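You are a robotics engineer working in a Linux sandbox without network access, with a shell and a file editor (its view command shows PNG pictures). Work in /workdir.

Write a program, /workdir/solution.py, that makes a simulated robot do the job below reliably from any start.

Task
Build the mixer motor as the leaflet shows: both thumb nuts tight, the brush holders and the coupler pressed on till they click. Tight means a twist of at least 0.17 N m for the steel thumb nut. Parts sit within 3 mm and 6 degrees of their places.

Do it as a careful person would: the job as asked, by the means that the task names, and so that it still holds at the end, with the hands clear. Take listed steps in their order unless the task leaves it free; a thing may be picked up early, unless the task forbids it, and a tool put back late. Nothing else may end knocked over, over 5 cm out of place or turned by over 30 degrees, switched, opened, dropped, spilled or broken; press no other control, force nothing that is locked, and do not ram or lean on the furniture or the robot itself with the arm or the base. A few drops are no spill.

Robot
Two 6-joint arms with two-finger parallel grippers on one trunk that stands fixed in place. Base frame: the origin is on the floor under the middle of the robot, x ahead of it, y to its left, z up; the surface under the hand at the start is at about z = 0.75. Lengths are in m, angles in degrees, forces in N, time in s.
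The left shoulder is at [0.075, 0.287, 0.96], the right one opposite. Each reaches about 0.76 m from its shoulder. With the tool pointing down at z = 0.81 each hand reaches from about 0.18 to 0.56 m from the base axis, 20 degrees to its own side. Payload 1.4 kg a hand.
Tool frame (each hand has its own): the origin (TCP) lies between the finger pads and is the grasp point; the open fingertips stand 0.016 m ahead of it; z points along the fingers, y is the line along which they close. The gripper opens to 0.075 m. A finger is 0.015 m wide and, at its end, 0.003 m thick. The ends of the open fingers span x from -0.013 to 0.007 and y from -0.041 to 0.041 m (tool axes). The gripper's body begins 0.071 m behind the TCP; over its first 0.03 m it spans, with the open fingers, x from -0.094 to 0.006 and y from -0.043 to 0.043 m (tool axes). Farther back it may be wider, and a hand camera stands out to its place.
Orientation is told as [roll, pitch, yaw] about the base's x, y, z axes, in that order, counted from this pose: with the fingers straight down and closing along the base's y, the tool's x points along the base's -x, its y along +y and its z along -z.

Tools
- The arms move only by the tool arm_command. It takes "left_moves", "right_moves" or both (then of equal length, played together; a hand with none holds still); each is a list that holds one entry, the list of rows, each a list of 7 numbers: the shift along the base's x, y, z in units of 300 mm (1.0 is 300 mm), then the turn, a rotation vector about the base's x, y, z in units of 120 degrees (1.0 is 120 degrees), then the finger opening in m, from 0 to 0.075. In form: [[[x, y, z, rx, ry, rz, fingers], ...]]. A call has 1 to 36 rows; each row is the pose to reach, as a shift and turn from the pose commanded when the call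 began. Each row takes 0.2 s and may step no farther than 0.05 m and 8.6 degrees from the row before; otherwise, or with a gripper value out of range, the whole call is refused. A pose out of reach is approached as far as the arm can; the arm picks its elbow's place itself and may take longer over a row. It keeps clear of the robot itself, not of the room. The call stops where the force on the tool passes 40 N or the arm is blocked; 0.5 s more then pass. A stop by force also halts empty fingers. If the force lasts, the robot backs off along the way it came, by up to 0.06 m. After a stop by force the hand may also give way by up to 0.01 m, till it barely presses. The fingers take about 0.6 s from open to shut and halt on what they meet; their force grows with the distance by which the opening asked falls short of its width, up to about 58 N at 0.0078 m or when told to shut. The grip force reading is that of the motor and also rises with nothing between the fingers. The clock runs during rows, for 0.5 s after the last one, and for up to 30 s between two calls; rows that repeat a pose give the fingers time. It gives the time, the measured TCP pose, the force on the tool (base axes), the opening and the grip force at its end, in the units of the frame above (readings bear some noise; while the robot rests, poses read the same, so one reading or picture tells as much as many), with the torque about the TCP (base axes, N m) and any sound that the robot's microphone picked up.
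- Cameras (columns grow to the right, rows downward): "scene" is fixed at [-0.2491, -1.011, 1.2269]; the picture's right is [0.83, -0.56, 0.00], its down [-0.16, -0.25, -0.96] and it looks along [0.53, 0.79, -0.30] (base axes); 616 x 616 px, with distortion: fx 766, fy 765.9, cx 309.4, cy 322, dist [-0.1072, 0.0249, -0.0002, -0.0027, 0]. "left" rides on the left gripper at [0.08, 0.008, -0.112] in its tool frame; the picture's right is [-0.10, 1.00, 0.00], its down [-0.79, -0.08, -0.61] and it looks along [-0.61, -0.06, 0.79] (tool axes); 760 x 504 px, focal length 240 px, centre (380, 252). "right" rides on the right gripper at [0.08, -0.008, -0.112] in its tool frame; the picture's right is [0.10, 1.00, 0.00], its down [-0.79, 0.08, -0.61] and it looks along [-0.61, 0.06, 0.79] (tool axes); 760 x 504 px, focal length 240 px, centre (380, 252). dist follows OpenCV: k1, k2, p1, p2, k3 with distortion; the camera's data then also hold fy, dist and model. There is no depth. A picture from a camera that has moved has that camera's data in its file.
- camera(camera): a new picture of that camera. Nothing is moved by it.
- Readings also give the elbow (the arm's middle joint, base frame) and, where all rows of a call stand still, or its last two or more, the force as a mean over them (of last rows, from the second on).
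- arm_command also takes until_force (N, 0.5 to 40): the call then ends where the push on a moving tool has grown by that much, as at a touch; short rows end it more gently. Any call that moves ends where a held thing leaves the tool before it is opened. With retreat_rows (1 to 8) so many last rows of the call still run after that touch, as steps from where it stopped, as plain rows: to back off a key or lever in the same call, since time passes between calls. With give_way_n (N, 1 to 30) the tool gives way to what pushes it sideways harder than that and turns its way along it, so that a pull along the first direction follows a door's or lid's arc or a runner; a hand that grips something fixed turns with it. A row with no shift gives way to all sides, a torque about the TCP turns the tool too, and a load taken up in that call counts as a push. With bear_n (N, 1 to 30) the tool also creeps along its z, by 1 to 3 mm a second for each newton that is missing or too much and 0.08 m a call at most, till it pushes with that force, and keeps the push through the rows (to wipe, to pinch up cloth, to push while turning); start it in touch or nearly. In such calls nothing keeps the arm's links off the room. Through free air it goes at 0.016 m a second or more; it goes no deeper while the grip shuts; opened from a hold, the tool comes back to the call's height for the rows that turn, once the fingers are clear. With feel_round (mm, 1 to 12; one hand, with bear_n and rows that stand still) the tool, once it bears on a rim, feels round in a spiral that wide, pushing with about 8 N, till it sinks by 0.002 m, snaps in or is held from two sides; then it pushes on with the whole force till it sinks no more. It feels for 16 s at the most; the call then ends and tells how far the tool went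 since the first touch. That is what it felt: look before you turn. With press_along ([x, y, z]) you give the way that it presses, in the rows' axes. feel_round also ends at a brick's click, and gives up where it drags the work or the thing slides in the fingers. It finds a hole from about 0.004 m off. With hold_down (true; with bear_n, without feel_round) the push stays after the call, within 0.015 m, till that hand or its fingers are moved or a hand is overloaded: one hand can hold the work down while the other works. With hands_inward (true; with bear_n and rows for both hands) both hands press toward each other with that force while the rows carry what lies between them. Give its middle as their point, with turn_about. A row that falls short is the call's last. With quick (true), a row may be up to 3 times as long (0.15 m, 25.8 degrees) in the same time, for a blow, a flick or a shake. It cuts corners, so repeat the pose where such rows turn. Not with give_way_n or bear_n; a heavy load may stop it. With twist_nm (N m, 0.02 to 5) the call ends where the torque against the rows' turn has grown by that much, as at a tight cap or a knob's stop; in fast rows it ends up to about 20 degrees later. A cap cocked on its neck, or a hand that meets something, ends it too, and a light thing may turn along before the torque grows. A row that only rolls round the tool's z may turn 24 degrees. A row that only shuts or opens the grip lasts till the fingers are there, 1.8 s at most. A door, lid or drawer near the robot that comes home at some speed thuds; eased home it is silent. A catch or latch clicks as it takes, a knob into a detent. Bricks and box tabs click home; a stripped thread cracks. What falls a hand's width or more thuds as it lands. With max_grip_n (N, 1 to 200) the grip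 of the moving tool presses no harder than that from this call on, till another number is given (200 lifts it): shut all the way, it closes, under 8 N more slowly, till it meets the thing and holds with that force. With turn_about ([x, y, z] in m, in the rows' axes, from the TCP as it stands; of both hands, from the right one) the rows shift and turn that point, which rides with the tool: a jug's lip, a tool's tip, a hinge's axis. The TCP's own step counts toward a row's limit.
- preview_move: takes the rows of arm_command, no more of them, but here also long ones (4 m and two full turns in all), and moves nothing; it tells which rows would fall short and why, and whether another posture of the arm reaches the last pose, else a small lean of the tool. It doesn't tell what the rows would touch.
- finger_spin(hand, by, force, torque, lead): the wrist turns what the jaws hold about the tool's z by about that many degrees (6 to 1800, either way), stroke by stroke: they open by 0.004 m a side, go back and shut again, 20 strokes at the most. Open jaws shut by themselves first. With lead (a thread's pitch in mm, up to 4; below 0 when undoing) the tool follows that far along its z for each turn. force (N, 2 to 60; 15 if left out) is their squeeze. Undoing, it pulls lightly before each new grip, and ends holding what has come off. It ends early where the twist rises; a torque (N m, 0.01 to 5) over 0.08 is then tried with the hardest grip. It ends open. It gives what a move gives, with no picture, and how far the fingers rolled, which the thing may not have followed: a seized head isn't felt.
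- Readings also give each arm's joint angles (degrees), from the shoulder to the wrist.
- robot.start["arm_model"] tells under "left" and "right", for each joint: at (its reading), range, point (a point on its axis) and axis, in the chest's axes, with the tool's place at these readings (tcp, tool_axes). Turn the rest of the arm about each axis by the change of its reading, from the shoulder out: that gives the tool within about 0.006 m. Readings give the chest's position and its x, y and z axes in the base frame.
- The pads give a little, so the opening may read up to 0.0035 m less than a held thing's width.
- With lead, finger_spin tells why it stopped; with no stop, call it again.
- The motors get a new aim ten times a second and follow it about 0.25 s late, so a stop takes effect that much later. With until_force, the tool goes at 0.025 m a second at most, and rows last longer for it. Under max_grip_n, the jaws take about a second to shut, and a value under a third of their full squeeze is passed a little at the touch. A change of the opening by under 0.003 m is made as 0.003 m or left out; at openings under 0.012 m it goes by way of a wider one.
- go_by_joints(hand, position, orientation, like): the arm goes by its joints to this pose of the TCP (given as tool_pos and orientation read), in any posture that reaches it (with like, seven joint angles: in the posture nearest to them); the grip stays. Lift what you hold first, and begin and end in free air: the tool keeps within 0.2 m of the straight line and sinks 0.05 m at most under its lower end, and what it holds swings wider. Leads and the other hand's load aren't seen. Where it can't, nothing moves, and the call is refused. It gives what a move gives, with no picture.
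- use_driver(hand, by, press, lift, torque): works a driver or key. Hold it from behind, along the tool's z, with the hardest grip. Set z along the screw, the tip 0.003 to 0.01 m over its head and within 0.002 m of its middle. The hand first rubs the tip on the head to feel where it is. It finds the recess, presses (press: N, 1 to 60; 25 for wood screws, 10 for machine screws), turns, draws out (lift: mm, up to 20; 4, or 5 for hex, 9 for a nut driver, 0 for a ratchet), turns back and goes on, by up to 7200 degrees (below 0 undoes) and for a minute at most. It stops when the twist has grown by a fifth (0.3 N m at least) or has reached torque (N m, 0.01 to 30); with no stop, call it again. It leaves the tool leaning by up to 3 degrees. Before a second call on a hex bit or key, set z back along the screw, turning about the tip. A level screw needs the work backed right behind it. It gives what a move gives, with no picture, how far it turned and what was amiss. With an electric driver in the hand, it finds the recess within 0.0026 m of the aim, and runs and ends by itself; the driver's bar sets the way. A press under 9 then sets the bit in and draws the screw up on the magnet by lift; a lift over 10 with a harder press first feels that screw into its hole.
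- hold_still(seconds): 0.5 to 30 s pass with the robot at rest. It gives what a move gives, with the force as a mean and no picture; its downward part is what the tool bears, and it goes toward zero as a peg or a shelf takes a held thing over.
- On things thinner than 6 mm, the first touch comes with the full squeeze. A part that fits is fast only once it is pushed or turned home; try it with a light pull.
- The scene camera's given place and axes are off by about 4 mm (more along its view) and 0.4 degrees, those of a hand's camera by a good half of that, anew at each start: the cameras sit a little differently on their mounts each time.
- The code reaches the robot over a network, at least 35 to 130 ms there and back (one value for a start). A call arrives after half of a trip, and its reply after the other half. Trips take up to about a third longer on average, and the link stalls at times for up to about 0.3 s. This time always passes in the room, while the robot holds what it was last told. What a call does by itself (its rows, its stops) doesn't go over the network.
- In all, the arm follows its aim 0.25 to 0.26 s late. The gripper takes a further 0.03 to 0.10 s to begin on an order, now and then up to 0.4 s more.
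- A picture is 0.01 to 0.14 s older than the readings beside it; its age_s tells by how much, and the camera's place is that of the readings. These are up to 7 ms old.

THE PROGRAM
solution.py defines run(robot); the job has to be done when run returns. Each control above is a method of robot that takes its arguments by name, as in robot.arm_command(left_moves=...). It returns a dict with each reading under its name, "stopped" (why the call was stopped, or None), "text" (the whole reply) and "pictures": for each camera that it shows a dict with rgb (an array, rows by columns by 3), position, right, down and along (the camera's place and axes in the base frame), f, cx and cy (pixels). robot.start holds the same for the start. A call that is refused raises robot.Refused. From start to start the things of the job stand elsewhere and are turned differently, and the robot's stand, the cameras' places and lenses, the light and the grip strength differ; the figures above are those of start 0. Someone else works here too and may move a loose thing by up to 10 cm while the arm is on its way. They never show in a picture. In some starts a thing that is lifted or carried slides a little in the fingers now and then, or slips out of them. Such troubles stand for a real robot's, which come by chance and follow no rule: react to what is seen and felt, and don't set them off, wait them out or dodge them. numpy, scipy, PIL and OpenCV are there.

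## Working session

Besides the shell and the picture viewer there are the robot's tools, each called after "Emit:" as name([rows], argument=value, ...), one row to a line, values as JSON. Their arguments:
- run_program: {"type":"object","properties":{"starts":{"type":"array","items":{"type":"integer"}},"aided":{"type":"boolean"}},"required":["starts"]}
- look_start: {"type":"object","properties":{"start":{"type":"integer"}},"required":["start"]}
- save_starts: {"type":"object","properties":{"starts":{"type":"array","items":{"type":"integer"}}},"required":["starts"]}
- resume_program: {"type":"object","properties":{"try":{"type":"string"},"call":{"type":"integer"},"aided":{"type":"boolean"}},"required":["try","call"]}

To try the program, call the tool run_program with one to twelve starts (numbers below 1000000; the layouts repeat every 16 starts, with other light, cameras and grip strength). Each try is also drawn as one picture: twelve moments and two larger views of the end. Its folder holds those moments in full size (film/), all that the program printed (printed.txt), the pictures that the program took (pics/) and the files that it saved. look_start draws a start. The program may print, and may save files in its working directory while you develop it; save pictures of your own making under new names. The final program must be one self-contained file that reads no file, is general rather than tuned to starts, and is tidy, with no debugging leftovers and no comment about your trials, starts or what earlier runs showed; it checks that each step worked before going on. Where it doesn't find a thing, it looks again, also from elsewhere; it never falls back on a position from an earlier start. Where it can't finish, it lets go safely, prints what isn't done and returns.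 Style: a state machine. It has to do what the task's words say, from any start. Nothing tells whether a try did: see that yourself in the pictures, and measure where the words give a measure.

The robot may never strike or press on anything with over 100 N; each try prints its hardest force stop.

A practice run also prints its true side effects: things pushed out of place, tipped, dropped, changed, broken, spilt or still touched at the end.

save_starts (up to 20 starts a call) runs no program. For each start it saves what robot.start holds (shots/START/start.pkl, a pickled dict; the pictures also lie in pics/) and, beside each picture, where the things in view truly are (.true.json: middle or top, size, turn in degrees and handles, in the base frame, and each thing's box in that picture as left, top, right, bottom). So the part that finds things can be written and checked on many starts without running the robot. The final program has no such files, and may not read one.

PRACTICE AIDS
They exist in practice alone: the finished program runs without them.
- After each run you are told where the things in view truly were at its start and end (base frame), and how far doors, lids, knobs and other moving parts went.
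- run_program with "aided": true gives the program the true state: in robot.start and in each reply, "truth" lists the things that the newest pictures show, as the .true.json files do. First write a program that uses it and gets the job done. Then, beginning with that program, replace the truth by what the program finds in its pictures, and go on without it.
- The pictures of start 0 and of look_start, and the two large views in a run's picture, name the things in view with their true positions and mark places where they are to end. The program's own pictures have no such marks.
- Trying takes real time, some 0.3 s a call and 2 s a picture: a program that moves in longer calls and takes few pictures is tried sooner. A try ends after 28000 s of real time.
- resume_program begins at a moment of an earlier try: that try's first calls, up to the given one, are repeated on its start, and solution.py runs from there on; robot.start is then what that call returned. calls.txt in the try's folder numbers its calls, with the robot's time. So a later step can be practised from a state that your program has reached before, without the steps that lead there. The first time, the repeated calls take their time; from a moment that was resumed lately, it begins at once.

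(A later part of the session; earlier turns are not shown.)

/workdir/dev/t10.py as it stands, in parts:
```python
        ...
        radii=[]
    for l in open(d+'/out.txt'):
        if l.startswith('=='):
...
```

```bash
cd /workdir; cat src/k_plan.py src/l_steps.py
```

```text
# ---------------------------------------------------------------- choosing grasps

@dataclass(frozen=True)
class Pinch:
    """A way to hold a part, in mm: the point on its axis that is gripped, and how far ahead of the TCP that lies."""
    height: float
    depth: float
    width: float
    turn: float = 0         # 0: the fingers close along the part's y; 90: along its x
    steepest: float = 90    # degrees by which the tool may be pitched against the part's axis
    cost: float = 0
    aside: float = 0        # the point lies this far off the axis, along the part's y
    tip: float = 0          # the part is gripped as it lies when turned by this about its y
    slack: float = 3        # by how much the fingers may be too high or too low


def across(*values, **options):
    """Both pinches that close along the part's x as it lies."""
    return [Pinch(*values, turn=turn, **options) for turn in (90, -90)]


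def by_faces(height):
    """The pinches for a wheel that stands on its edge."""
    return across(height / 2, 10, height, tip=90, steepest=24, cost=1)


PINCHES = {
    FRAME: across(24, 11, 20, steepest=48, aside=SOCKET_Y),
    BEARING: [Pinch(8, 13, 26, slack=1.2), Pinch(6, 12.5, 26, cost=1.5, slack=1.5), *by_faces(10)],
    HOLDER: [Pinch(17, 11, 15.6, turn=90, steepest=32), Pinch(16, 12, 30, cost=1),
             *across(11.5, 11, 23, steepest=44, tip=90), Pinch(15, 13, 30, tip=180, steepest=56, cost=1)],
    BRASS: [Pinch(29, 8, 14, slack=4), Pinch(21, 12, 14, cost=1), Pinch(21, 14.5, 14, cost=2, slack=2)],
    STATOR: [Pinch(17, 4, 56, steepest=44, slack=4)],
    ARMATURE: [Pinch(100, 0, 8, slack=20), Pinch(90, 6, 8, cost=1, slack=20)],
    BLUE: [Pinch(13, 9, 14), Pinch(11, 12, 14, cost=1), Pinch(11, 14.5, 14, cost=2, slack=2)],
    BRIDGE: [Pinch(5, 13, 38, steepest=44, slack=1.5), Pinch(6.5, 13, 38, steepest=44, cost=1, slack=1.5)],
    NUT: [Pinch(9.5, 11, 25, slack=1.5), Pinch(6, 13, 25, tip=180, steepest=56, cost=1, slack=2), *by_faces(14)],
    FAN: [Pinch(11, 10, 54, steepest=44)],
    COUPLER: [Pinch(10, 10, 30), Pinch(8, 10, 30, tip=180, steepest=56, cost=1), *by_faces(18)],
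}
PICK_GAP, RELEASE_GAP = 9 * MM, 5 * MM      # between an open finger and the part
REGRASP_COST = 4.0


@dataclass(eq=False)
class Grasp:
    pinch: Pinch
    pitch: float

    @property
    def width(self):
        return self.pinch.width * MM

    @cached_property
    def tool(self):
        """The tool's pose in the part's axes."""
        pinch = self.pinch
        R = about("y", -pinch.tip) @ tool_axes(pinch.turn, self.pitch)
        return pose(R, ([0, pinch.aside, pinch.height] - R @ [0.5, 0, pinch.depth]) * MM)


@lru_cache(maxsize=None)
def grasps_of(kind):
    pitches = np.r_[either_way(56, 4), -90, -78, -66, 66, 78, 90]
    return [Grasp(pinch, pitch) for pinch in PINCHES[kind] for pitch in pitches if abs(pitch) <= pinch.steepest]


def symmetries(kind, T):
    """The turns that leave the part, lying as at T, as it is."""
    if kind.period:
        yaws = np.arange(0, 360, kind.period)
    elif abs(T[2, 2]) > 0.999:
        yaws = np.arange(0, 360, 15)
    else:
        yaws = angle(T[2, 1], T[2, 0]) + np.array([0, 180])
    turns = pose(about("z", yaws))
    flipped = pose(about("y", 180), 2 * kind.middle)
    return np.vstack([turns, turns @ flipped]) if kind.reversible and abs(T[2, 2]) < 0.9 else turns


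def shortfall(value, least, ample):
    """A cost that is 0 from ample on, 2 at least, and endless under that."""
    return np.where(value < least, np.inf, 2 * np.clip((ample - value) / (ample - least), 0, 1) ** 2)


@lru_cache(maxsize=None)
def bulk_at(opening_mm):
    return Bulk(min(opening_mm * MM, WIDEST))


def reach_cost(arm, tools, rise):
    low, high = (arm.rough_joints(shifted(tools, lift * UP)) for lift in (0, rise))
    return shortfall(np.minimum(joint_room(low), joint_room(high) + 1.5), 5, 16) + 0.1 * (low[..., 5] / 90) ** 2


def likeness(tools, other):
    """Whether tool poses lie within 3 cm and 30 degrees of another."""
    cosine = ((tools[:, :3, :3] * other[:3, :3]).sum((1, 2)) - 1) / 2
    return (length(tools[:, :3, 3] - other[:3, 3]) < 0.03) & (cosine > np.cos(np.radians(30)))


class Placement:
    """One pose of a part, and what each grasp of each hand costs there."""

    step = None     # the leaflet's step whose seat this is

    def __init__(self, thing, world, cloud, rise, finger_gap, least_room):
        self.thing, self.cloud, self.rise, self.finger_gap, self.least_room = thing, cloud, rise, finger_gap, least_room
        self.grasps, tools, bulk = grasps_of(thing.kind), self.tools, bulk_at(40)
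        tilt = np.degrees(np.arccos(np.clip(-tools[..., 2, 2], -1, 1)))
        upright = tilt < 60
        tools = tools[upright]
        cost = (((tilt / 28) ** 2 + [grasp.pinch.cost / 2 for grasp in self.grasps])[upright]
                + shortfall(bulk.height(tools), 0, 1.5 * MM) + shortfall(bulk.height(tools, 0), 3 * MM, 12 * MM))
        cost += sum(REGRASP_COST * likeness(tools, other) for other in world.shunned)
        self.costs = np.full((len(SIDES),) + tilt.shape, np.inf)        # for each hand, symmetry and grasp
        self.costs[:, upright] = [cost + reach_cost(world.arms[hand], tools, rise) for hand in SIDES]
        self.checked = False

    @property
    def tools(self):
        turned = self.thing.pose @ symmetries(self.thing.kind, self.thing.pose)
        return turned[:, None] @ np.array([grasp.tool for grasp in grasps_of(self.thing.kind)])

    @property
    def best(self):
        """The cost of each choice of hand and grasp."""
        return self.costs.min(1).ravel()

    def check(self):
        """Adds the cost of what is in the way."""
        tools = self.tools
        for pinch in PINCHES[self.thing.kind] if not self.checked else ():
            open_ = np.isfinite(self.costs).any(0) & [grasp.pinch == pinch for grasp in self.grasps]
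            if open_.any():
                room = np.minimum(*(bulk_at(round(pinch.width + 2 * spare / MM)).clearance(tools[open_], self.cloud)
                                    for spare in (0, self.finger_gap)))
                self.costs[:, open_] += shortfall(room, self.least_room, self.least_room + 9 * MM)
        self.checked = True
        return self

    def keep(self, choice):
        """Leaves only one hand and grasp, as the part is held so already."""
        hand, grasp = divmod(choice, len(self.grasps))
        self.costs[:], self.costs[hand, :, grasp] = np.inf, self.costs[hand, :, grasp].copy()
        return self

    def tool_for(self, choice, near):
        """The best tool pose for this hand and grasp; of much the same ones, that with the least turn from near."""
        hand, grasp = divmod(choice, len(self.grasps))
        tools, costs = self.tools[:, grasp], self.costs[hand, :, grasp]
        return tools[np.argmin(costs + 0.15 * length(gap(near, tools)[:, 3:]))]


@dataclass
class Move:
    """One carry: from where the thing is to a stop on the bench or to its seat."""
    source: Placement
    target: Placement
    choice: int
    cost: float

    @property
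    def hand(self):
        return list(SIDES)[self.choice // len(self.source.grasps)]

    @property
    def grasp(self):
        return self.source.grasps[self.choice % len(self.source.grasps)]


def plan_move(source, goals, stops=list):
    """The first carry of the cheapest way to one of the goals. stops() gives the places for changing the grasp."""
    stops = lru_cache(stops)
    source.check()
    while True:
        cost, way = cheapest_way(source, goals, [])
        if cost > REGRASP_COST + 1:
            cost, way = cheapest_way(source, goals, stops())
        if not np.isfinite(cost):
            return None
        if all(placement.checked for placement in way):
            return Move(source, way[0], int(np.argmin(source.best + way[0].best)), cost)
        for placement in way:
            placement.check()


def cheapest_way(source, goals, stops):
    """The cost and the placements of the best way to a goal. Each stop is a pair: as put down, and as taken up."""
    at_goal = np.array([goal.best for goal in goals])
    onward, ways = at_goal.min(0), [[goals[i]] for i in at_goal.argmin(0)]      # for a part held by each choice
    if stops:
        put, taken = (np.array([placement.best for placement in column]) for column in zip(*stops))
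        for _ in range(4):
            leaving = taken + onward
            arriving = put + REGRASP_COST + leaving.min(1)[:, None]
            ways = [[*stops[i], *ways[leaving[i].argmin()]] if arriving[i, choice] < onward[choice] else ways[choice]
                    for choice, i in enumerate(arriving.argmin(0))]
            onward = np.minimum(onward, arriving.min(0))
    total = source.best + onward
    return total.min(), ways[total.argmin()]


def on_bench(thing, world, cloud, finger_gap=PICK_GAP, least_room=3 * MM):
    """The hand hovers over its grasp so that it clears the thing, to look at it."""
    return Placement(thing, world, cloud, min(thing.skin[:, 2].max() - BENCH, 0.038) + 0.016, finger_gap, least_room)


def ways_to_take(thing, world):
    """The thing where it lies: with the fingers well open, then for a tight spot."""
    cloud = world.cloud(thing)
    yield on_bench(thing, world, cloud)
    yield on_bench(thing, world, cloud, 4 * MM, 0.5 * MM)


def askew(kind, rest):
    """A rest tipped by five degrees more: let go like that, the thing rights itself."""
    low = [(kind.shape.skin @ about("y", tip)[2]).min() / MM for tip in (rest[0], rest[0] + 5)]
    return rest[0] + 5, rest[1] + low[0] - low[1]


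def stops_for(thing, world, reserved=()):
    """Where the thing may be put down, lying as it does or nearer upright. The armature is only laid on its side."""
    kind, cloud, stops = thing.kind, world.cloud(thing), []
    rests = kind.rests[1:] if kind is ARMATURE else [rest for rest in kind.rests if rest[0] <= thing.rest[0]]
    for spot, rest in product(world.free_spots(thing, reserved), rests):
        def placements(lying, period):
            return [on_bench(Thing(kind, kind.resting(lying, yaw, spot), rest), world, cloud, least_room=5 * MM)
                    for yaw in range(0, period, 30)]

        settled = placements(rest, 360 if rest[0] == 90 else kind.period or 30)
        stops += zip(settled, settled)
        if rest[0] < thing.rest[0]:
            stops += zip(placements(askew(kind, rest), 360), cycle(settled))
    return stops


def plan_aside(source, world, reserved=()):
    """A carry that takes a thing to a free place, away from the reserved spots."""
    goals = [put for put, taken in stops_for(source.thing, world, reserved) if put is taken]
    return plan_move(source, goals) if goals else None


def clear_away(thing, world, reserved):
    return first_of(plan_aside(source, world, reserved) for source in ways_to_take(thing, world))


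def first_of(options):
    return next(filter(None, options), None)


# ---------------------------------------------------------------- the leaflet's steps

@dataclass(eq=False)
class Step:
    kind: Kind
    seat: tuple             # where the part's origin belongs, in mm in the frame's axes
    gates: tuple            # its heights where it has to find a hole or a pin
    release: float = 0      # how far over the seat it may be let go
    bite: float = 4         # how far under the last gate it is known to be in
    finger_gap: float = RELEASE_GAP
    pitch: tuple = (0, np.inf)      # the tool's best pitch, and how much more or less does little harm

    @property
    def bottom(self):
        return self.seat[2] + self.release

    @property
    def top(self):
        """A height at which the part passes over the motor."""
        return max(self.gates[0], STUD_TOP) + 15

    def pose(self, height=None):
        x, y, z = self.seat
        return pose(position=np.array([x, y, z if height is None else height]) * MM)


SHAFT_TOP = 141
STAGES = [
    [Step(BEARING, (0, 0, 19), (24,), release=2.5, bite=1.3, finger_gap=2.5 * MM, pitch=(-16, 6))],
    [Step(HOLDER, (0, side * SOCKET_Y, 21), (30,), bite=0.8, finger_gap=3 * MM, pitch=(0, 12)) for side in (1, -1)],
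    [Step(BRASS, (side * STUD_X, 0, 14), (STUD_TOP,)) for side in (1, -1)],
    [Step(STATOR, (0, 0, 45.7), (STUD_TOP - 6.3,))],
    [Step(ARMATURE, (0, 0, 18), (80, 44, 29))],
    [Step(BLUE, (side * STUD_X, 0, 72), (STUD_TOP,)) for side in (1, -1)],
    [Step(BRIDGE, (0, 0, 92), (SHAFT_TOP, STUD_TOP))],
    [Step(NUT, (side * STUD_X, 0, 99.6), (STUD_TOP,), release=3.4, bite=1, pitch=(0, 6)) for side in (1, -1)],
    [Step(BEARING, (0, 0, 100), (SHAFT_TOP, 105), release=2.5, bite=1.3)],
    [Step(FAN, (0, 0, 110), (SHAFT_TOP,))],
    [Step(COUPLER, (0, 0, 129), (SHAFT_TOP,), pitch=(-4, 12))],
]
CLICKING = (HOLDER, COUPLER)


def round_stud(seat, yaws, grasp):
    return seat @ pose(about("z", yaws)) @ grasp.tool


def longest_stroke(arm, seat, grasp, cloud):
    """The angles of the longest clockwise turn that the hand has room for round a nut's seat."""
    yaws = -np.arange(0, 720, 6.0)
    tools = round_stud(seat, yaws, grasp)
    free = joint_room(arm.rough_joints(tools)) > 9
    if free.any():
        free[free] = bulk_at(35).clearance(tools[free], cloud[cloud[:, 2] > BENCH + STUD_TOP * MM]) > 3 * MM
    return max((part[1:] for part in np.split(yaws, np.flatnonzero(~free))), key=len)


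def seat_of(step, world, cloud):
    part = Thing(step.kind, world.motor.pose @ step.pose(step.bottom))
    seat = Placement(part, world, cloud, (step.top - step.bottom) * MM, step.finger_gap, 0.5 * MM)
    seat.step = step
    seat.costs += [((grasp.pitch - step.pitch[0]) / step.pitch[1]) ** 2 for grasp in seat.grasps]
    for (i, hand), (j, grasp) in product(enumerate(SIDES), enumerate(seat.grasps)) if step.kind is NUT else ():
        fit = abs(grasp.pitch) <= 32 and not grasp.pinch.tip
        stroke = longest_stroke(world.arms[hand], world.motor.pose @ step.pose(), grasp, cloud) if fit else []
        seat.costs[i, :, j] += 200 / len(stroke) if len(stroke) > 6 else np.inf
    return seat


def plan_toward(steps, source, world):
    """The next carry on the cheapest way from source to the seat of one of the steps."""
    cloud = world.cloud(source.thing)
    return plan_move(source, [seat_of(step, world, cloud) for step in steps], lambda: stops_for(source.thing, world))


def plan_step(steps, parts, world):
    """The cheapest next carry of one of the parts."""
    for sources in zip(*(ways_to_take(part, world) for part in parts)):
        moves = [move for move in (plan_toward(steps, source, world) for source in sources) if move]
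        if moves:
            return min(moves, key=lambda move: move.cost)
    return None


def plan_room(steps, part, world):
    """A carry that takes away a neighbour which keeps the part from its seat."""
    crowded_spots = np.array([part.middle[:2], world.motor.middle[:2]])
    reserved = np.vstack([ring(radius, 12, spot) for spot in crowded_spots for radius in (0.03, 0.07)])
    distances = {other: (length(crowded_spots - other.middle[:2]) - [0, 0.04]).min()
                 for other in world.things if other is not part and other.kind is not BOARD}
    roomier = copy(world)
    for other in sorted(distances, key=distances.get)[:4]:
        move = clear_away(other, world, [reserved])
        if move:
            roomier.things = [thing for thing in roomier.things if thing is not other]
            if plan_step(steps, [part], roomier):
                return move
    return None


# ---------------------------------------------------------------- bringing the frame within easy reach

PLATE = np.array([65, 45]) * MM
HAULS = steps_grid(either_way(270, 15), either_way(270, 15), [0], [0], [0], [0, -24, 24])


@dataclass
class Haul:
    """Sliding the frame over the bench by one of its sockets."""
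    hand: str
    tool: np.ndarray
    goal: np.ndarray            # the frame's pose after it
    clearing: Move | None       # a carry that has to clear the way before


def stand_cost(frames, world):
    """How awkward it is to build the motor with the frame at each of these poses."""
    roots = np.array([arm_root(hand)[:2] for hand in SIDES])
    studs = carry(frames, np.array([[STUD_X, 0, 0], [-STUD_X, 0, 0]]) * MM)[..., None, :2]
    middles = frames[:, :2, 3]
    reach = length(middles[:, None] - roots)
    cost = excess(length(studs - roots).min(-1).max(-1), 0.44, 0.01) + excess(reach, 0.46, 0.09).sum(-1)
    cost += excess(16, room_for_first_bearing(frames, world), 3)
    for armature in (thing.middle[:2] for thing in world.things if thing.kind is ARMATURE):
        cost += excess(reach[:, np.argmin(length(armature - roots))], 0.46, 0.04)
        cost += excess(0.13, length(middles - armature), 0.02)
    walls = np.vstack([world.clutter, world.guard])[:, :2]
    return cost + excess(0.15, cKDTree(walls).query(middles)[0], 0.025) + excess(0.34, middles[:, 0], 0.025)


def excess(value, limit, unit):
    return (np.maximum(value - limit, 0) / unit) ** 2


def room_for_first_bearing(frames, world):
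    """The joint room of the better hand. The fingers only fit between the sockets, and leaning away from the studs."""
    step = STAGES[0][0]
    grasp = Grasp(PINCHES[step.kind][0], step.pitch[0])
    on_frame = np.array([step.pose(height) @ pose(about("z", [[90], [-90]])) for height in (step.bottom, step.top)])
    tools = frames @ on_frame @ grasp.tool
    return np.max([joint_room(arm.rough_joints(tools)).min(0) for arm in world.arms.values()], (0, 1))


def off_plate(frames, points):
    """For each pose of the frame, how near its plate is to the points."""
    points = np.unique((points * [1, 1, 0] / 0.004).round(), axis=0) * 0.004
    return length(np.maximum(np.abs(carry(inverse(frames), points)[..., :2]) - PLATE, 0)).min(-1)


def worthwhile_hauls(world):
    """The steps of the frame that gain more than they cost, and what each of them gains."""
    frame = world.motor.pose
    corners = carry(nudged(frame, HAULS), at_height(rectangle(*PLATE), 0))[..., :2]
    hauls = HAULS[(world.inland(corners).min(1) > -0.005) & (length(HAULS[:, :3]) < 0.28)]
    cost = stand_cost(nudged(frame, hauls), world) + 3 + hauls[:, 5] ** 2 + 10 * length(hauls[:, :3])
    gain = stand_cost(frame[None], world) - cost
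    return hauls[gain > 0], gain[gain > 0]


def plan_haul(world):
    """The haul that is most worth its while, if any is."""
    hauls, gain = worthwhile_hauls(world)
    if not len(hauls):
        return None
    ways, blocks = np.array([nudged(world.motor.pose, share * hauls) for share in np.linspace(0, 1, 9)]), {}
    for thing in world.things:
        room = np.min([off_plate(frames, thing.skin) for frames in ways], 0)
        blocks[thing] = room < (0.012 if thing.kind is BOARD else 0.02)
        gain[blocks[thing]] -= np.inf if thing.kind in (BOARD, ARMATURE) else 1 + (thing.kind.radius / 0.025) ** 2
    for _ in range(30):
        best = np.argmax(gain)
        if gain[best] <= 0:
            break
        gain[best], way = 0, ways[::2, best]
        blockers = [thing for thing in world.things if blocks[thing][best]]
        hand, tool = haul_grasp(way, world, world.cloud(world.motor, *blockers))
        if hand is None:
            continue
        if not blockers:
            return Haul(hand, tool, way[-1], None)
        swept = carry(way, at_height(spots_in([-PLATE, PLATE], 0.015), 0))[..., :2].reshape(-1, 2)
        largest = max(blockers, key=lambda thing: thing.kind.radius)
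        clearing = clear_away(largest, world, [swept])
        if clearing:
            return Haul(hand, tool, way[-1], clearing)
        gain[blocks[largest]] = 0
    return None


def haul_grasp(way, world, cloud):
    """The hand, and its first tool pose, that best keeps hold of a socket through these poses of the frame."""
    skin = FRAME.shape.skin
    skin = skin[(np.abs(skin[:, 1]) < 15 * MM) | (skin[:, 2] < 13.5 * MM)]
    stands = [Placement(Thing(FRAME, T), world, np.vstack([cloud, carry(T, skin)]), 0.03, RELEASE_GAP, 2 * MM).check()
              for T in way]
    costs = sum(stand.costs for stand in stands)
    hand, *grasp = np.unravel_index(np.argmin(costs), costs.shape)
    return list(SIDES)[hand] if np.isfinite(costs.min()) else None, stands[0].tools[tuple(grasp)]


# ---------------------------------------------------------------- places to look from

# x, y (to the hand's own side), yaw, pitch and lean of the tool for a look round the whole bench
SURVEY = [(0.30, 0.34, 0, 0, 0), (0.45, 0.36, 0, 25, 0), (0.42, 0.44, -75, 5, 0), (0.36, 0.26, 0, 5, 25),
          (0.43, 0.26, -85, 0, 0), (0.45, 0.20, 0, 25, 0), (0.41, 0.08, -95, 5, 10), (0.43, 0.03, -10, 25, 0),
          (0.30, 0.08, -20, 0, 0), (0.38, 0.13, 55, 5, -10), (0.43, 0.30, 75, 0, -10), (0.36, 0.30, 10, 10, -25)]
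# outward and sideways shift, yaw and pitch of the tool for a look round one place
CLOSE_UP = [(-0.09, 0, 0, 0), (-0.02, 0.09, -50, 0), (0.04, 0.04, 30, 15), (0.04, -0.04, -30, 15),
            (-0.02, -0.09, 50, 0)]


def survey_pose(hand, x, y, yaw, pitch, lean, height):
    side = SIDES[hand]
    return pose(tool_axes(side * yaw, pitch, side * lean), [x, side * y, height])


def parking(hand):
    return survey_pose(hand, 0.24, 0.45, 30, 0, 0, 1.0)


def lifted(arm, T, height):
    return arm.tool_at(raised(arm.hand, arm.joints_for(T), height))


def close_ups(arms, place, height):
    """The hand of the nearest arm, with tool poses that show the place from several sides."""
    arm = min(arms, key=lambda arm: length(place - arm_root(arm.hand)))
    bearing = angle(*(place - arm_root(arm.hand))[1::-1])
    for out, aside, yaw, pitch in CLOSE_UP:
        position = at_height(place[:2], height) + about("z", bearing) @ [out, aside, 0]
        yield arm.hand, lifted(arm, pose(tool_axes(bearing + yaw, pitch), position), height)
```

```bash
cd /workdir; cat src/m_job.py
```

```text
# ---------------------------------------------------------------- the job

IN_HAND = np.array([0.7, 0.4, 0.9, 0.3, 1.5, 0.3])      # how far a held part may have shifted, in the tool's axes
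ON_MOTOR = np.array([0.7, 0.7, 3, 1.5, 1.5, 3])
SLIDES = steps_grid([0], [-0.7, 0, 0.7], either_way(7.5, 0.75) + 3, [0], either_way(24, 3), [0])
SEEK_RADII = (2.0, 2.5, 3.0, 3.5, 2.5, 4.0, 3.0, 4.5)   # mm, one for each try at a hole
PUSHES = (9, 15, 21, 27, 33)                            # N
TIGHT = 0.31            # N m as read, well over 0.17 N m and the wrist's own friction
THREAD = 1              # mm a turn
PATIENCE = 12           # setbacks at one step before giving up


class State(Enum):
    SURVEY = auto()
    FIND = auto()
    PLAN = auto()
    HAUL = auto()
    PICK = auto()
    BRING = auto()
    SET_DOWN = auto()
    INSERT = auto()
    TIGHTEN = auto()
    RELEASE = auto()
    CHECK = auto()
    REGRIP = auto()
    RECOVER = auto()
    FINISH = auto()
    END = auto()


class Job:
    """The state machine: each state is a method that returns the next state."""

    def __init__(self, robot):
        self.robot = robot
        self.calibrations = {name: Calibration(name) for name in SIDES}
        self.hands = {name: Hand(robot, name, self.calibrations) for name in SIDES}
        self.hand = self.hands["left"]      # the one that is not parked
        self.world = self.hauling = self.move = None
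        self.goal = None                    # the tool pose that the hand is making for
        self.spin = self.stroke = None      # how the part is turned on its seat; for a nut, the angles of a stroke
        self.offset = None                  # how far from its seat the part was seen
        self.placed = False                 # the part is on the motor, but not yet seen to be home
        self.tight = False                  # the nut in work has been seen to bear the twist
        self.doubt = None                   # a place where things may not be as they are thought to be
        self.stages = [list(stage) for stage in STAGES]
        self.setbacks = self.plans = self.hauls = 0
        self.state = State.SURVEY

    @property
    def step(self):
        return self.move.target.step

    @property
    def seated(self):
        """The part in work as it will sit on the motor."""
        return Thing(self.step.kind, self.world.motor.pose @ self.step.pose() @ self.spin)

    @property
    def least_match(self):
        """The more often things have gone wrong, the fainter the likeness that is followed up."""
        return max(FOUND - 0.02 * self.setbacks, FAINT)

    def advance(self):
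        try:
            self.state = getattr(self, self.state.name.lower())()
        except (Setback, self.robot.Refused) as trouble:
            print(f"Setback in {self.state.name}: {trouble}")
            self.setbacks += 1
            self.state = State.RECOVER if self.setbacks <= PATIENCE else State.FINISH

    # ------------------------------------------------------------ getting about

    def travel(self, goal):
        hand, arm = self.hand, self.hand.calibration
        bulk = Bulk(max(hand.width, hand.opening), hand.load)
        hand.follow(route(arm, hand.joints, arm.joints_for(goal), self.world.cloud(), bulk))

    def use(self, name):
        if self.hand.name != name:
            self.travel(parking(self.hand.name))
        self.hand = self.hands[name]
        return self.hand

    def top_near(self, place):
        """The height of the highest thing round a place."""
        cloud = np.vstack([thing.skin for thing in self.world.everything()])
        return cloud[length(cloud[:, :2] - place[:2]) < 0.07, 2].max(initial=BENCH + 0.03)

    def back_off(self):
        """Straight up, till the hand and its load are over what stands around. Tells whether they came free."""
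        hand, start = self.hand, self.hand.tool
        rise = self.top_near(start[:3, 3]) + 0.015 - BENCH - Bulk(hand.width, hand.load).height(start)
        if rise > 0:
            hand.work_to(shifted(start, 0.022 * UP), pace=0.008)
            if hand.load and gap(start, hand.tool)[2] < 0.01:
                hand.work_to(start, pace=0.008)
                return False
            hand.work_to(shifted(start, max(rise, 0.022) * UP), pace=0.012)
        return True

    # ------------------------------------------------------------ looking

    def look_round(self, place=None):
        """Views of a place from several sides, or of the whole bench. A hand that holds a part takes them all."""
        load = self.hand.load
        arms = [self.hand.calibration] if load else list(self.calibrations.values())
        height = 0.9 + 0.003 * self.setbacks
        hang = max(load.skin[:, 2].max() - 0.016, 0) if load else 0
        if place is None:
            viewpoints = [(arm.hand, lifted(arm, survey_pose(arm.hand, *spot, height + 0.02), height + hang))
                          for arm in arms for spot in SURVEY]
        else:
            viewpoints = close_ups(arms, place, max(height, self.top_near(place) + 0.035) + hang)
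        views = []
        for name, T in viewpoints:
            if Bulk(self.hands[name].width, load).clearance(T[None], self.world.cloud())[0] > 0.015:
                self.use(name)
                self.travel(T)
                views.append(self.hand.look())
        return views

    def see_load(self, view):
        """Corrects how the part sits in the fingers, also after it has slid."""
        hand, others, axes = self.hand, self.world.everything(), view.tool[:3, :3]
        if not hand.grips:
            raise Setback(f"the {hand.load.kind.name} has left the fingers")
        kind, last, gripped = hand.load.kind, view.tool @ hand.load.pose, view.tool @ hand.gripped
        seen, fits = sightings(Thing(kind, last), [view], others), []
        slid = best_of(view.tool @ nudged(np.eye(4), SLIDES) @ hand.gripped, seen) if seen else last
        for start, expected, handicap in ((last, gripped, 0), (slid, gripped, 0.05), (slid, slid, 0.3)):
            held = Thing(kind, start)
            match = refine(held, sightings(held, [view], others), IN_HAND, expected=expected, axes=axes)
            fits.append((match - handicap, held.pose, expected))
        match, *poses = max(fits, key=lambda fit: fit[0])
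        hand.load.pose, hand.gripped = inverse(view.tool) @ poses
        return match

    def see_motor(self, view):
        motor, part = self.world.motor, [self.hand.held] if self.hand.load else [self.seated] if self.placed else []
        match = see_again(motor, view, self.world.things + part, (4, 16), self.least_match)
        if not match:
            self.doubt = motor.middle
            raise Setback("the motor is not where it was")
        return match

    def see_work(self):
        view = self.hand.look()
        self.see_load(view)
        self.see_motor(view)

    def see_placed(self, views):
        """Looks for the part on its way down to the seat. Tells how well it shows there."""
        step, motor, others, part = self.step, self.world.motor, self.world.everything(), self.seated
        seat, rises = part.pose, np.arange(-1, step.gates[0] - step.seat[2] + 2)
        seen = sightings(part, views, others)
        if not seen:
            return 0.0
        part.pose = best_of(shifted(seat, rises[:, None] * MM * UP), seen)
        match = refine(part, sightings(part, views, others), ON_MOTOR)
        self.offset = gap(seat, part.pose)[:3] @ motor.pose[:3, :3]
        return match * (0.4 + 0.6 * colour_fit(part, views, others))

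    # ------------------------------------------------------------ finding and planning

    def survey(self):
        for hand in self.hands.values():
            if hand.read[2, 3] < 0.95:
                hand.glide(shifted(hand.tool, (0.96 - hand.read[2, 3]) * UP), 0.03)
            hand.opening = 0.03
            hand.follow([joints_for(hand.name, parking(hand.name))])
        views = []
        for name, hand in self.hands.items():
            for spot in SURVEY:
                hand.follow([joints_for(name, survey_pose(name, *spot, 0.93 + 0.003 * self.setbacks))], 0.045)
                views.append(hand.look())
            hand.follow([joints_for(name, parking(name))])
        spots, equations = calibrate_by_spots(views, self.calibrations)
        things = search(lacking([]), views, [])
        if not any(thing.kind is FRAME for thing in things):
            raise Setback("the frame is not in sight")
        calibrate_by_things(views, self.calibrations, things, equations)
        things += search(lacking([thing.kind for thing in things]), views, things, any_rest=True)
        self.world = World(things, spots, self.calibrations)
        return State.FIND if self.world.missing() else State.PLAN

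    def find(self):
        """Looks round the doubtful place, then over the whole bench if something is still missing."""
        world, busy = self.world, self.placed or self.hand.load
        in_work = [self.move.source.thing.kind] if busy else []
        views = [] if self.doubt is None else self.look_round(self.doubt)
        if views:
            world.update(views, bounds(self.doubt[None], 0.15), in_work, FOUND)
        self.doubt = None
        if set(world.missing(in_work)) - {BOARD} or self.setbacks % 4 == 3:
            views = self.look_round()
            if views:
                world.update(views, WORK_AREA, in_work, self.least_match)
        return State.CHECK if self.placed else State.PLAN

    def plan(self):
        self.plans, self.goal = self.plans + 1, None
        if not self.stages or self.plans > 2 * PATIENCE:
            return State.FINISH
        world, steps = self.world, self.stages[0]
        if self.hand.load:
            wanted = self.hand.load.kind is steps[0].kind and not self.hauling
            source = self.move.source.keep(self.move.choice)
            self.move = wanted and plan_toward(steps, source, world) or self.plan_letting_go()
            return State.BRING
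        parts = [thing for thing in world.things if thing.kind is steps[0].kind]
        if not parts:
            raise Setback(f"no {steps[0].kind.name} is in sight")
        self.hauling = plan_haul(world) if not world.fitted and self.hauls < 3 else None
        if self.hauling and not self.hauling.clearing:
            return State.HAUL
        move = self.hauling.clearing if self.hauling else plan_step(steps, parts, world)
        if not move and world.drop_guard(parts[0]):
            return State.PLAN
        self.move = move or first_of(plan_room(steps, part, world) for part in parts)
        if not self.move:
            self.doubt = parts[0].middle
            raise Setback(f"no grasp brings the {steps[0].kind.name} to its place")
        return State.PICK

    def plan_letting_go(self):
        """A carry of the held part to a free place, else back to where it was taken."""
        source = self.move.source.keep(self.move.choice)
        return plan_aside(source, self.world) or replace(self.move, target=source)

    # ------------------------------------------------------------ work on the bench

    def haul(self):
        """Slides the frame over the bench by one of its sockets."""
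        hauling, motor, hand = self.hauling, self.world.motor, self.use(self.hauling.hand)
        on_frame, width = inverse(motor.pose) @ hauling.tool, PINCHES[FRAME][0].width * MM
        self.hauls, self.goal = self.hauls + 1, hauling.tool
        self.travel(lifted(hand.calibration, hauling.tool, BENCH + 0.135))
        self.see_motor(hand.look())
        hand.set_fingers(width + 2 * RELEASE_GAP)
        self.travel(shifted(motor.pose @ on_frame, 0.025 * UP))
        self.see_motor(hand.look())
        hand.arrive(shifted(motor.pose @ on_frame, 0.019 * UP), 1.5 * MM)
        hand.arrive(motor.pose @ on_frame)
        hand.grip(width)
        try:
            hand.drag(hauling.goal @ on_frame)
        finally:
            motor.pose = Thing(FRAME, hand.tool @ inverse(on_frame)).settled
            hand.set_fingers(width + 2 * RELEASE_GAP)
        hand.glide(shifted(hand.tool, 0.03 * UP))
        self.see_motor(hand.look())
        self.back_off()
        return State.PLAN

    def pick(self):
        hand, source, things = self.use(self.move.hand), self.move.source, self.world.things
        thing, self.goal = source.thing, source.tool_for(self.move.choice, hand.tool)
        on_thing, self.doubt = inverse(thing.pose) @ self.goal, thing.middle
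        self.travel(shifted(self.goal, source.rise * UP))
        if not see_again(thing, hand.look(), self.world.everything(thing), (3, 8), self.least_match):
            things.remove(thing)
            raise Setback(f"the {thing.kind.name} is not where it was")
        self.take(thing.pose @ on_thing, source.rise, source.finger_gap)
        things.remove(thing)
        self.doubt, self.tight, hand.clicked = None, False, False
        hand.glide(shifted(thing.pose @ on_thing, source.rise * UP))
        return State.BRING

    def take(self, tool, rise, finger_gap):
        """Comes down on the part and grips it. A hold that is too high or too low is taken anew."""
        hand, grasp = self.hand, self.move.grasp
        opening = hand.opening = min(grasp.width + 2 * finger_gap, WIDEST)
        hand.arrive(shifted(tool, (rise - 0.008) * UP), 2 * MM, 2)
        hand.glide(shifted(tool, 0.004 * UP), 0.01)
        for attempt in range(3):
            if attempt:
                hand.set_fingers(opening)
            hand.arrive(tool)
            hand.grip(grasp.width)
            if abs(gap(hand.tool, tool)[2]) < grasp.pinch.slack * MM:
                break
        miss = gap(np.eye(4), inverse(hand.tool) @ tool) * [1, 0, 1, 0, 1, 0]       # the pads set the rest right
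        hand.gripped = nudged(np.eye(4), miss) @ inverse(grasp.tool)
        hand.load = Thing(self.move.source.thing.kind, hand.gripped)

    def bring(self):
        """Carries the part to over its seat, or over a place on the bench."""
        hand, move, step, motor = self.hand, self.move, self.step, self.world.motor
        self.goal = move.target.tool_for(move.choice, hand.tool)
        place = self.goal @ inverse(move.grasp.tool)
        if not step:
            self.travel(shifted(place @ inverse(hand.load.pose), move.target.rise * UP))
            return State.SET_DOWN
        self.spin = pose((inverse(motor.pose) @ place)[:3, :3])
        if step.kind is NUT:
            self.stroke = longest_stroke(hand.calibration, motor.pose @ step.pose(), move.grasp, move.target.cloud)
            self.spin = pose(about("z", self.stroke[0]))
        self.travel(self.tool_at(step.top))
        return State.INSERT

    def set_down(self):
        hand, target, grasp = self.hand, self.move.target, self.move.grasp
        self.see_load(hand.look())
        tool = self.goal @ inverse(grasp.tool) @ inverse(hand.load.pose)
        for height in (target.rise - 0.012, 0.012, 0.004, 0.0, -0.0015):
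            hand.glide(shifted(tool, height * UP))
        thing = replace(target.thing, pose=target.thing.settled)
        hand.load, self.doubt = None, thing.middle
        hand.set_fingers(grasp.width + 2 * target.finger_gap)
        hand.glide(shifted(tool, target.rise * UP))
        self.goal = None
        if not see_again(thing, hand.look(), self.world.everything(), (4, 9), self.least_match):
            raise Setback(f"the {thing.kind.name} is not where it was put")
        self.world.things.append(thing)
        self.doubt = None
        return State.PLAN

    # ------------------------------------------------------------ work on the motor

    def tool_at(self, height):
        """The tool's pose with the held part at this height over its seat's place."""
        return self.world.motor.pose @ self.step.pose(height) @ self.spin @ inverse(self.hand.load.pose)

    def height(self):
        return (inverse(self.world.motor.pose) @ self.hand.held.pose)[2, 3] / MM

    def off_axis(self):
        """The shift that would bring the held part over its seat."""
        return gap(self.hand.tool, self.tool_at(self.height()))[:3] * [1, 1, 0]

    def insert(self):
        hand, step = self.hand, self.step
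        self.see_work()
        for gate in step.gates:
            self.pass_gate(gate)
        if step.kind is NUT:
            return State.TIGHTEN
        for radius in () if step.kind in CLICKING else (0, 2, 3):
            if self.height() > step.bottom + 1 + radius / 2:
                hand.work_to(self.tool_at(step.bottom - 2 - 2 * radius), radius * MM, 5 * MM, 1 + 2 * radius)
                self.see_work()
        return State.RELEASE

    def is_past(self, gate, attempt):
        """Whether the part has found its way at a gate. The more tries have failed, the less its height is trusted."""
        depth, bite = gate - self.height(), self.step.bite if gate == self.step.gates[-1] else 4
        return depth > 4 or depth > bite - 0.4 * attempt and length(self.off_axis()) < 1.6 * MM

    def pass_gate(self, gate):
        """Lowers the part in small circles till it finds its way; each try allows for the drift of the last."""
        hand, step, drift = self.hand, self.step, np.zeros(3)
        for attempt, radius in enumerate(SEEK_RADII):
            if attempt or not self.is_past(gate, 0):
                if self.height() > step.gates[0] + 8:
                    hand.arrive(self.tool_at(gate + 7), 1.5 * MM)
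                else:
                    hand.work_to(self.tool_at(gate + 5), pace=5 * MM)
                self.see_work()
                hand.work_to(shifted(self.tool_at(max(gate - 8, step.bottom - 4)), drift), radius * MM, linger=5)
                self.see_work()
            drift = np.clip(drift + 0.7 * self.off_axis(), -5 * MM, 5 * MM)
            if self.is_past(gate, attempt) and (step.kind not in CLICKING or self.press(attempt)):
                return
        raise Setback(f"the {step.kind.name} does not go in")

    def press(self, attempt):
        """Pushes ever harder on the held part, unless it stands on a rim. Tells whether it clicked."""
        hand, seat = self.hand, self.step.seat[2]
        hand.work_to(self.tool_at(seat - 6), 2 * MM, 2 * MM, 2)
        for force in PUSHES:
            if hand.clicked or not hand.push(self.tool_at(seat), hand.load.pose[:3, 3], force):
                break
            if self.height() > seat + 4.6 + 0.5 * attempt:
                break
        hand.work_to(self.tool_at(self.height() - 3), pace=6 * MM)
        self.placed = hand.clicked
        self.see_work()
        return hand.clicked

    def tighten(self):
        """Spins the nut down stroke by stroke; once the twist has risen, goes on in steps and reads it."""
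        hand, step, yaws, grasp = self.hand, self.step, self.stroke, self.move.grasp
        start, press = self.height(), 4 * MM * (yaws[1:] > yaws[-3])
        self.placed, snug = True, False

        def wind(poses, rises=0.0, **options):
            return hand.send(shifted(hand.as_read(poses), np.multiply.outer(rises + hand.lag[2], UP)), **options)

        for turns in np.arange(0, 11, (yaws[0] - yaws[-1]) / 360):
            height = max(start - THREAD * turns, step.seat[2] + 2)
            tools = round_stud(self.world.motor.pose @ step.pose(height), yaws, grasp)
            if snug:
                twists = [0]
                for tool in tools[1:12]:
                    if np.mean(twists[-2:]) <= TIGHT:
                        wind(np.array([tool] * 4))
                        twists.append(hand.twist)
                self.tight = np.mean(twists[-2:]) > TIGHT or np.mean(twists[-4:]) > 0.85 * TIGHT      # or the pads slip
                if self.tight:
                    return State.RELEASE
                snug = np.mean(twists[-4:]) > 0.5 * TIGHT
            else:
                snug = not wind(tools[1:], -press, twist_nm=0.2)
            hand.set_fingers(grasp.width + 2 * RELEASE_GAP)
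            wind(tools[np.argmin(length(gap(hand.tool, tools)[:, 3:]))::-1])
            miss = gap(hand.tool, tools[0])
            hand.lag[2] = np.clip(hand.lag[2] + 0.5 * miss[2], -8 * MM, 8 * MM)
            if length(miss[:2]) > 4.5 * MM:       # a finger has caught on the bridge
                wind(tools[[0, 0, 0, 0]], np.array([12, 12, 6, 0]) * MM)
            hand.grip(grasp.width)
        raise Setback("the nut does not tighten")

    def release(self):
        hand = self.hand
        hand.load, self.placed = None, True
        hand.set_fingers(self.move.grasp.width + 2 * self.step.finger_gap)
        hand.glide(shifted(hand.tool, min(self.move.target.rise, 0.05) * UP))
        view = hand.look()
        self.see_motor(view)
        seen = self.see_placed([view]) > FOUND
        return self.tick_off() if self.is_home(seen) else State.CHECK

    def check(self):
        """Looks at the part from several sides."""
        world = self.world
        views = self.look_round(world.motor.middle)
        relocate(world.motor, views, world.things + [self.seated], 3)
        seen = self.see_placed(views) > FOUND
        if self.is_home(seen):
            return self.tick_off()
        if not seen:
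            self.placed, self.doubt = False, world.motor.middle
            raise Setback(f"the {self.step.kind.name} is not on the motor")
        self.setbacks += 1
        return State.REGRIP if self.setbacks <= PATIENCE else State.FINISH

    def is_home(self, seen):
        if self.step.kind in CLICKING:
            return self.hands[self.move.hand].clicked
        return seen and self.offset[2] < 3.2 * MM and (self.tight or self.step.kind is not NUT)

    def tick_off(self):
        self.world.add_fitted(Thing(self.step.kind, self.step.pose()))
        self.world.shunned.clear()
        self.stages[0].remove(self.step)
        self.stages = [stage for stage in self.stages if stage]
        self.setbacks, self.plans, self.placed = 0, 0, False
        return State.PLAN

    def regrip(self):
        """Takes hold again of a part that is on the motor, but not home."""
        hand, step, motor = self.use(self.move.hand), self.step, self.world.motor
        on_motor = shifted(step.pose() @ self.spin, self.offset) @ self.move.grasp.tool
        rise = max((step.top - step.seat[2]) * MM - self.offset[2], 0.02)
        self.travel(shifted(motor.pose @ on_motor, rise * UP))
        self.see_motor(hand.look())
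        self.take(motor.pose @ on_motor, rise, step.finger_gap)
        self.placed, self.tight = step.kind is NUT, False
        return State.INSERT

    # ------------------------------------------------------------ after a setback, and at the end

    def recover(self):
        hand = self.hand
        if self.world is None:
            return State.SURVEY
        if hand.load and self.placed:
            return State.RELEASE
        over_seat = bool(hand.load and self.step and self.spin is not None and length(self.off_axis()) < 0.015)
        if hand.load and not hand.grips:
            self.placed, self.doubt = over_seat, None if over_seat else hand.held.middle
            hand.load = None
        elif self.goal is not None:
            self.world.shunned.append(self.goal)
        self.goal = None
        return State.RELEASE if not self.back_off() and over_seat else State.FIND

    def let_go(self):
        if self.hand.load and self.placed:
            self.release()
        elif self.hand.load and self.hand.grips:
            self.back_off()
            self.move = self.plan_letting_go()
            self.bring()
            self.set_down()

    def park(self):
        self.back_off()
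        self.travel(parking(self.hand.name))

    def finish(self):
        for action in (self.let_go, self.park) if self.world else ():
            try:
                action()
            except (Setback, self.robot.Refused) as trouble:
                print(f"Setback in FINISH: {trouble}")
        left = [step.kind.name for stage in self.stages for step in stage]
        print("Not done: " + ", ".join(left) if left else "The motor is built.")
        return State.END


def run(robot):
    job = Job(robot)
    while job.state is not State.END:
        job.advance()
```

```bash
cd /workdir; ls runs | tail -30 | tr '\n' ' '; echo; ls runs/031_start64 runs/030_start55; grep -H "Setback" runs/02[7-9]_*/out.txt runs/030_*/out.txt | sed 's/runs\///; s/\/out.txt//' | cut -c1-150; cat dev/sum.py; cat dev/t10.py; cat dev/ed.py
```

```text
028_start42 028_start43 028_start44 028_start45 028_start46 028_start47 029_start48 029_start49 029_start50 029_start51 029_start52 029_start53 029_start54 029_start58 030_start55 030_start56 030_start57 030_start59 030_start60 030_start61 030_start62 030_start63 031_start64 031_start65 031_start66 031_start67 031_start68 031_start69 031_start70 031_start71 
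runs/030_start55:
calls.txt
ck
film
film.png
moves.pkl
out.txt
pics
printed.txt
solution.py
v

runs/031_start64:
calls.txt
ck
film
film.png
moves.pkl
out.txt
pics
printed.txt
solution.py
v
028_start40:Setback in INSERT: the bearing does not go in
028_start40:Setback in INSERT: the bearing does not go in
028_start40:Setback in RELEASE: the motor is not where it was
028_start40:Setback in CHECK: the bearing is not on the motor
028_start40:Setback in INSERT: the bearing does not go in
028_start40:Setback in INSERT: the bearing does not go in
028_start40:Setback in INSERT: the bearing does not go in
028_start40:Setback in INSERT: the bearing does not go in
028_start40:Setback in INSERT: the bearing does not go in
028_start40:Setback in INSERT: the bearing does not go in
028_start40:Setback in INSERT: the bearing does not go in
028_start40:Setback in INSERT: the bearing does not go in
028_start40:Setback in INSERT: the bearing does not go in
028_start41:Setback in PICK: the brush holder is not where it was
028_start41:Setback in RELEASE: the motor is not where it was
028_start41:Setback in BRING: the left hand was stopped: stopped in row 6 (left hand): the held thing left the tool; the commanded pose is now the mea
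028_start41:Setback in RELEASE: the motor is not where it was
028_start41:Setback in BRING: the left hand was stopped: stopped in row 1 (left hand): the held thing left the tool; the commanded pose is now the mea
028_start41:Setback in PICK: the thumb nut is not where it was
028_start41:Setback in PICK: the right hand was stopped: stopped in row 2 (right hand): the held thing left the tool; the commanded pose is now the me
028_start42:Setback in INSERT: the bearing does not go in
028_start42:Setback in INSERT: the bearing does not go in
028_start42:Setback in INSERT: the stator does not go in
028_start42:Setback in RELEASE: the motor is not where it was
028_start43:Setback in INSERT: the bearing does not go in
028_start43:Setback in INSERT: the bearing does not go in
028_start44:Setback in INSERT: the bearing does not go in
028_start44:Setback in INSERT: the bearing does not go in
028_start44:Setback in INSERT: the bearing does not go in
028_start45:Setback in INSERT: the bearing does not go in
028_start45:Setback in INSERT: the bearing does not go in
028_start45:Setback in BRING: the left hand was stopped: stopped in row 5 (left hand): the held thing left the tool; the commanded pose is now the mea
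028_start46:Setback in INSERT: the bearing does not go in
028_start46:Setback in INSERT: the bearing does not go in
028_start46:Setback in INSERT: the bearing does not go in
028_start46:Setback in INSERT: the bearing does not go in
028_start46:Setback in INSERT: the left hand fell short
028_start46:Setback in BRING: the left hand fell short
028_start46:Setback in INSERT: the left hand fell short
028_start46:Setback in FIND: the left hand fell short
028_start46:Setback in INSERT: the left hand fell short
028_start46:Setback in BRING: the left hand fell short
028_start46:Setback in INSERT: the bearing does not go in
028_start46:Setback in INSERT: the left hand fell short
028_start46:Setback in INSERT: the left hand fell short
028_start47:Setback in INSERT: the motor is not where it was
028_start47:Setback in FIND: the right hand fell short
029_start48:Setback in BRING: the left hand was stopped: stopped in row 4 (left hand): the held thing left the tool; the commanded pose is now the mea
029_start50:Setback in CHECK: the blue pillar is not on the motor
029_start50:Setback in PICK: the thumb nut is not where it was
029_start51:Setback in HAUL: the right hand fell short
029_start51:Setback in HAUL: the right hand fell short
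029_start53:Setback in PICK: the left hand was stopped: stopped in row 4 (left hand): the held thing left the tool; the commanded pose is now the meas
029_start58:Setback in PICK: the right hand fell short
029_start58:Setback in RELEASE: the right hand fell short
030_start55:Setback in PICK: the fan is not where it was
030_start56:Setback in TIGHTEN: the left hand has no proper hold
030_start56:Setback in TIGHTEN: the left hand has no proper hold
030_start56:Setback in TIGHTEN: the left hand has no proper hold
030_start56:Setback in TIGHTEN: the left hand has no proper hold
030_start56:Setback in TIGHTEN: the left hand has no proper hold
030_start56:Setback in TIGHTEN: the left hand has no proper hold
030_start56:Setback in TIGHTEN: the left hand has no proper hold
030_start57:Setback in PICK: the bearing is not where it was
030_start61:Setback in PICK: the blue pillar is not where it was
030_start62:Setback in BRING: the right hand was stopped: stopped in row 5 (right hand): the held thing left the tool; the commanded pose is now the m
030_start63:Setback in PICK: the bearing is not where it was
import sys,glob,re
for d in sorted(glob.glob('/workdir/runs/%s_start*'%sys.argv[1]),key=lambda d:int(d.split('start')[-1])):
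    L=open(d+'/out.txt').read().split('\n');st=[l for l in L if l.startswith('==')];print('#####',d.split('/')[-1],st[-1][:50])
    cur='';oor=0
    for l in L:
        if l.startswith('=='):
            cur=l.split()[1]
            oor=0
            if ' PICK ' in l: part=' '.join(l.split()[6:]).split(' cost')[0]
        elif re.search(r'Setback|UPDATE|  truth \[|Traceback|Error|Not done|is built|could not',l): 'truth []' in l or print('  ',cur,re.sub(r'stopped in row.*left the tool.*','SLIP',l)[:250], '<'+part+'>' if 'Setback' in l and 'part' in dir() else '')
        elif 'out of reach' in l:
            if not oor: print('  ',l[:180])
            oor+=1
        elif 'arm_command' in l and 'torque grew' not in l and 'left the tool' not in l and '} None' not in l and not re.search(r'heard: (snap|click)',l): print('  ',l[:200])
import sys,glob,re,collections
H=collections.defaultdict(collections.Counter)
for run in sys.argv[1:]:
  for d in glob.glob(f'/workdir/runs/{run}_start*'):
    kind=None;radii=[];ins=False
    def flush():
        global radii
        groups=[]
        for r in radii:
            if abs(r-.002)<1e-9 or not groups: groups.append(0)
            groups[-1]+=1
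        for g in groups: H[kind][g]+=1
        if groups and max(groups)>3: print(d[-11:],kind,groups)
        radii=[]
    for l in open(d+'/out.txt'):
        if l.startswith('=='):
            flush();ins='INSERT' in l
            if ' PICK ' in l: kind=l.split()[6]
        m=re.search(r' work \(([\d.]+),\)',l)
        if m and ins: radii.append(float(m[1]))
for k,c in H.items(): print(k,sorted(c.items()))
def sub(f,a,b):
    f='/workdir/'+f;s=open(f).read();assert s.count(a)==1,(f,a,s.count(a));open(f,'w').write(s.replace(a,b,1))
```

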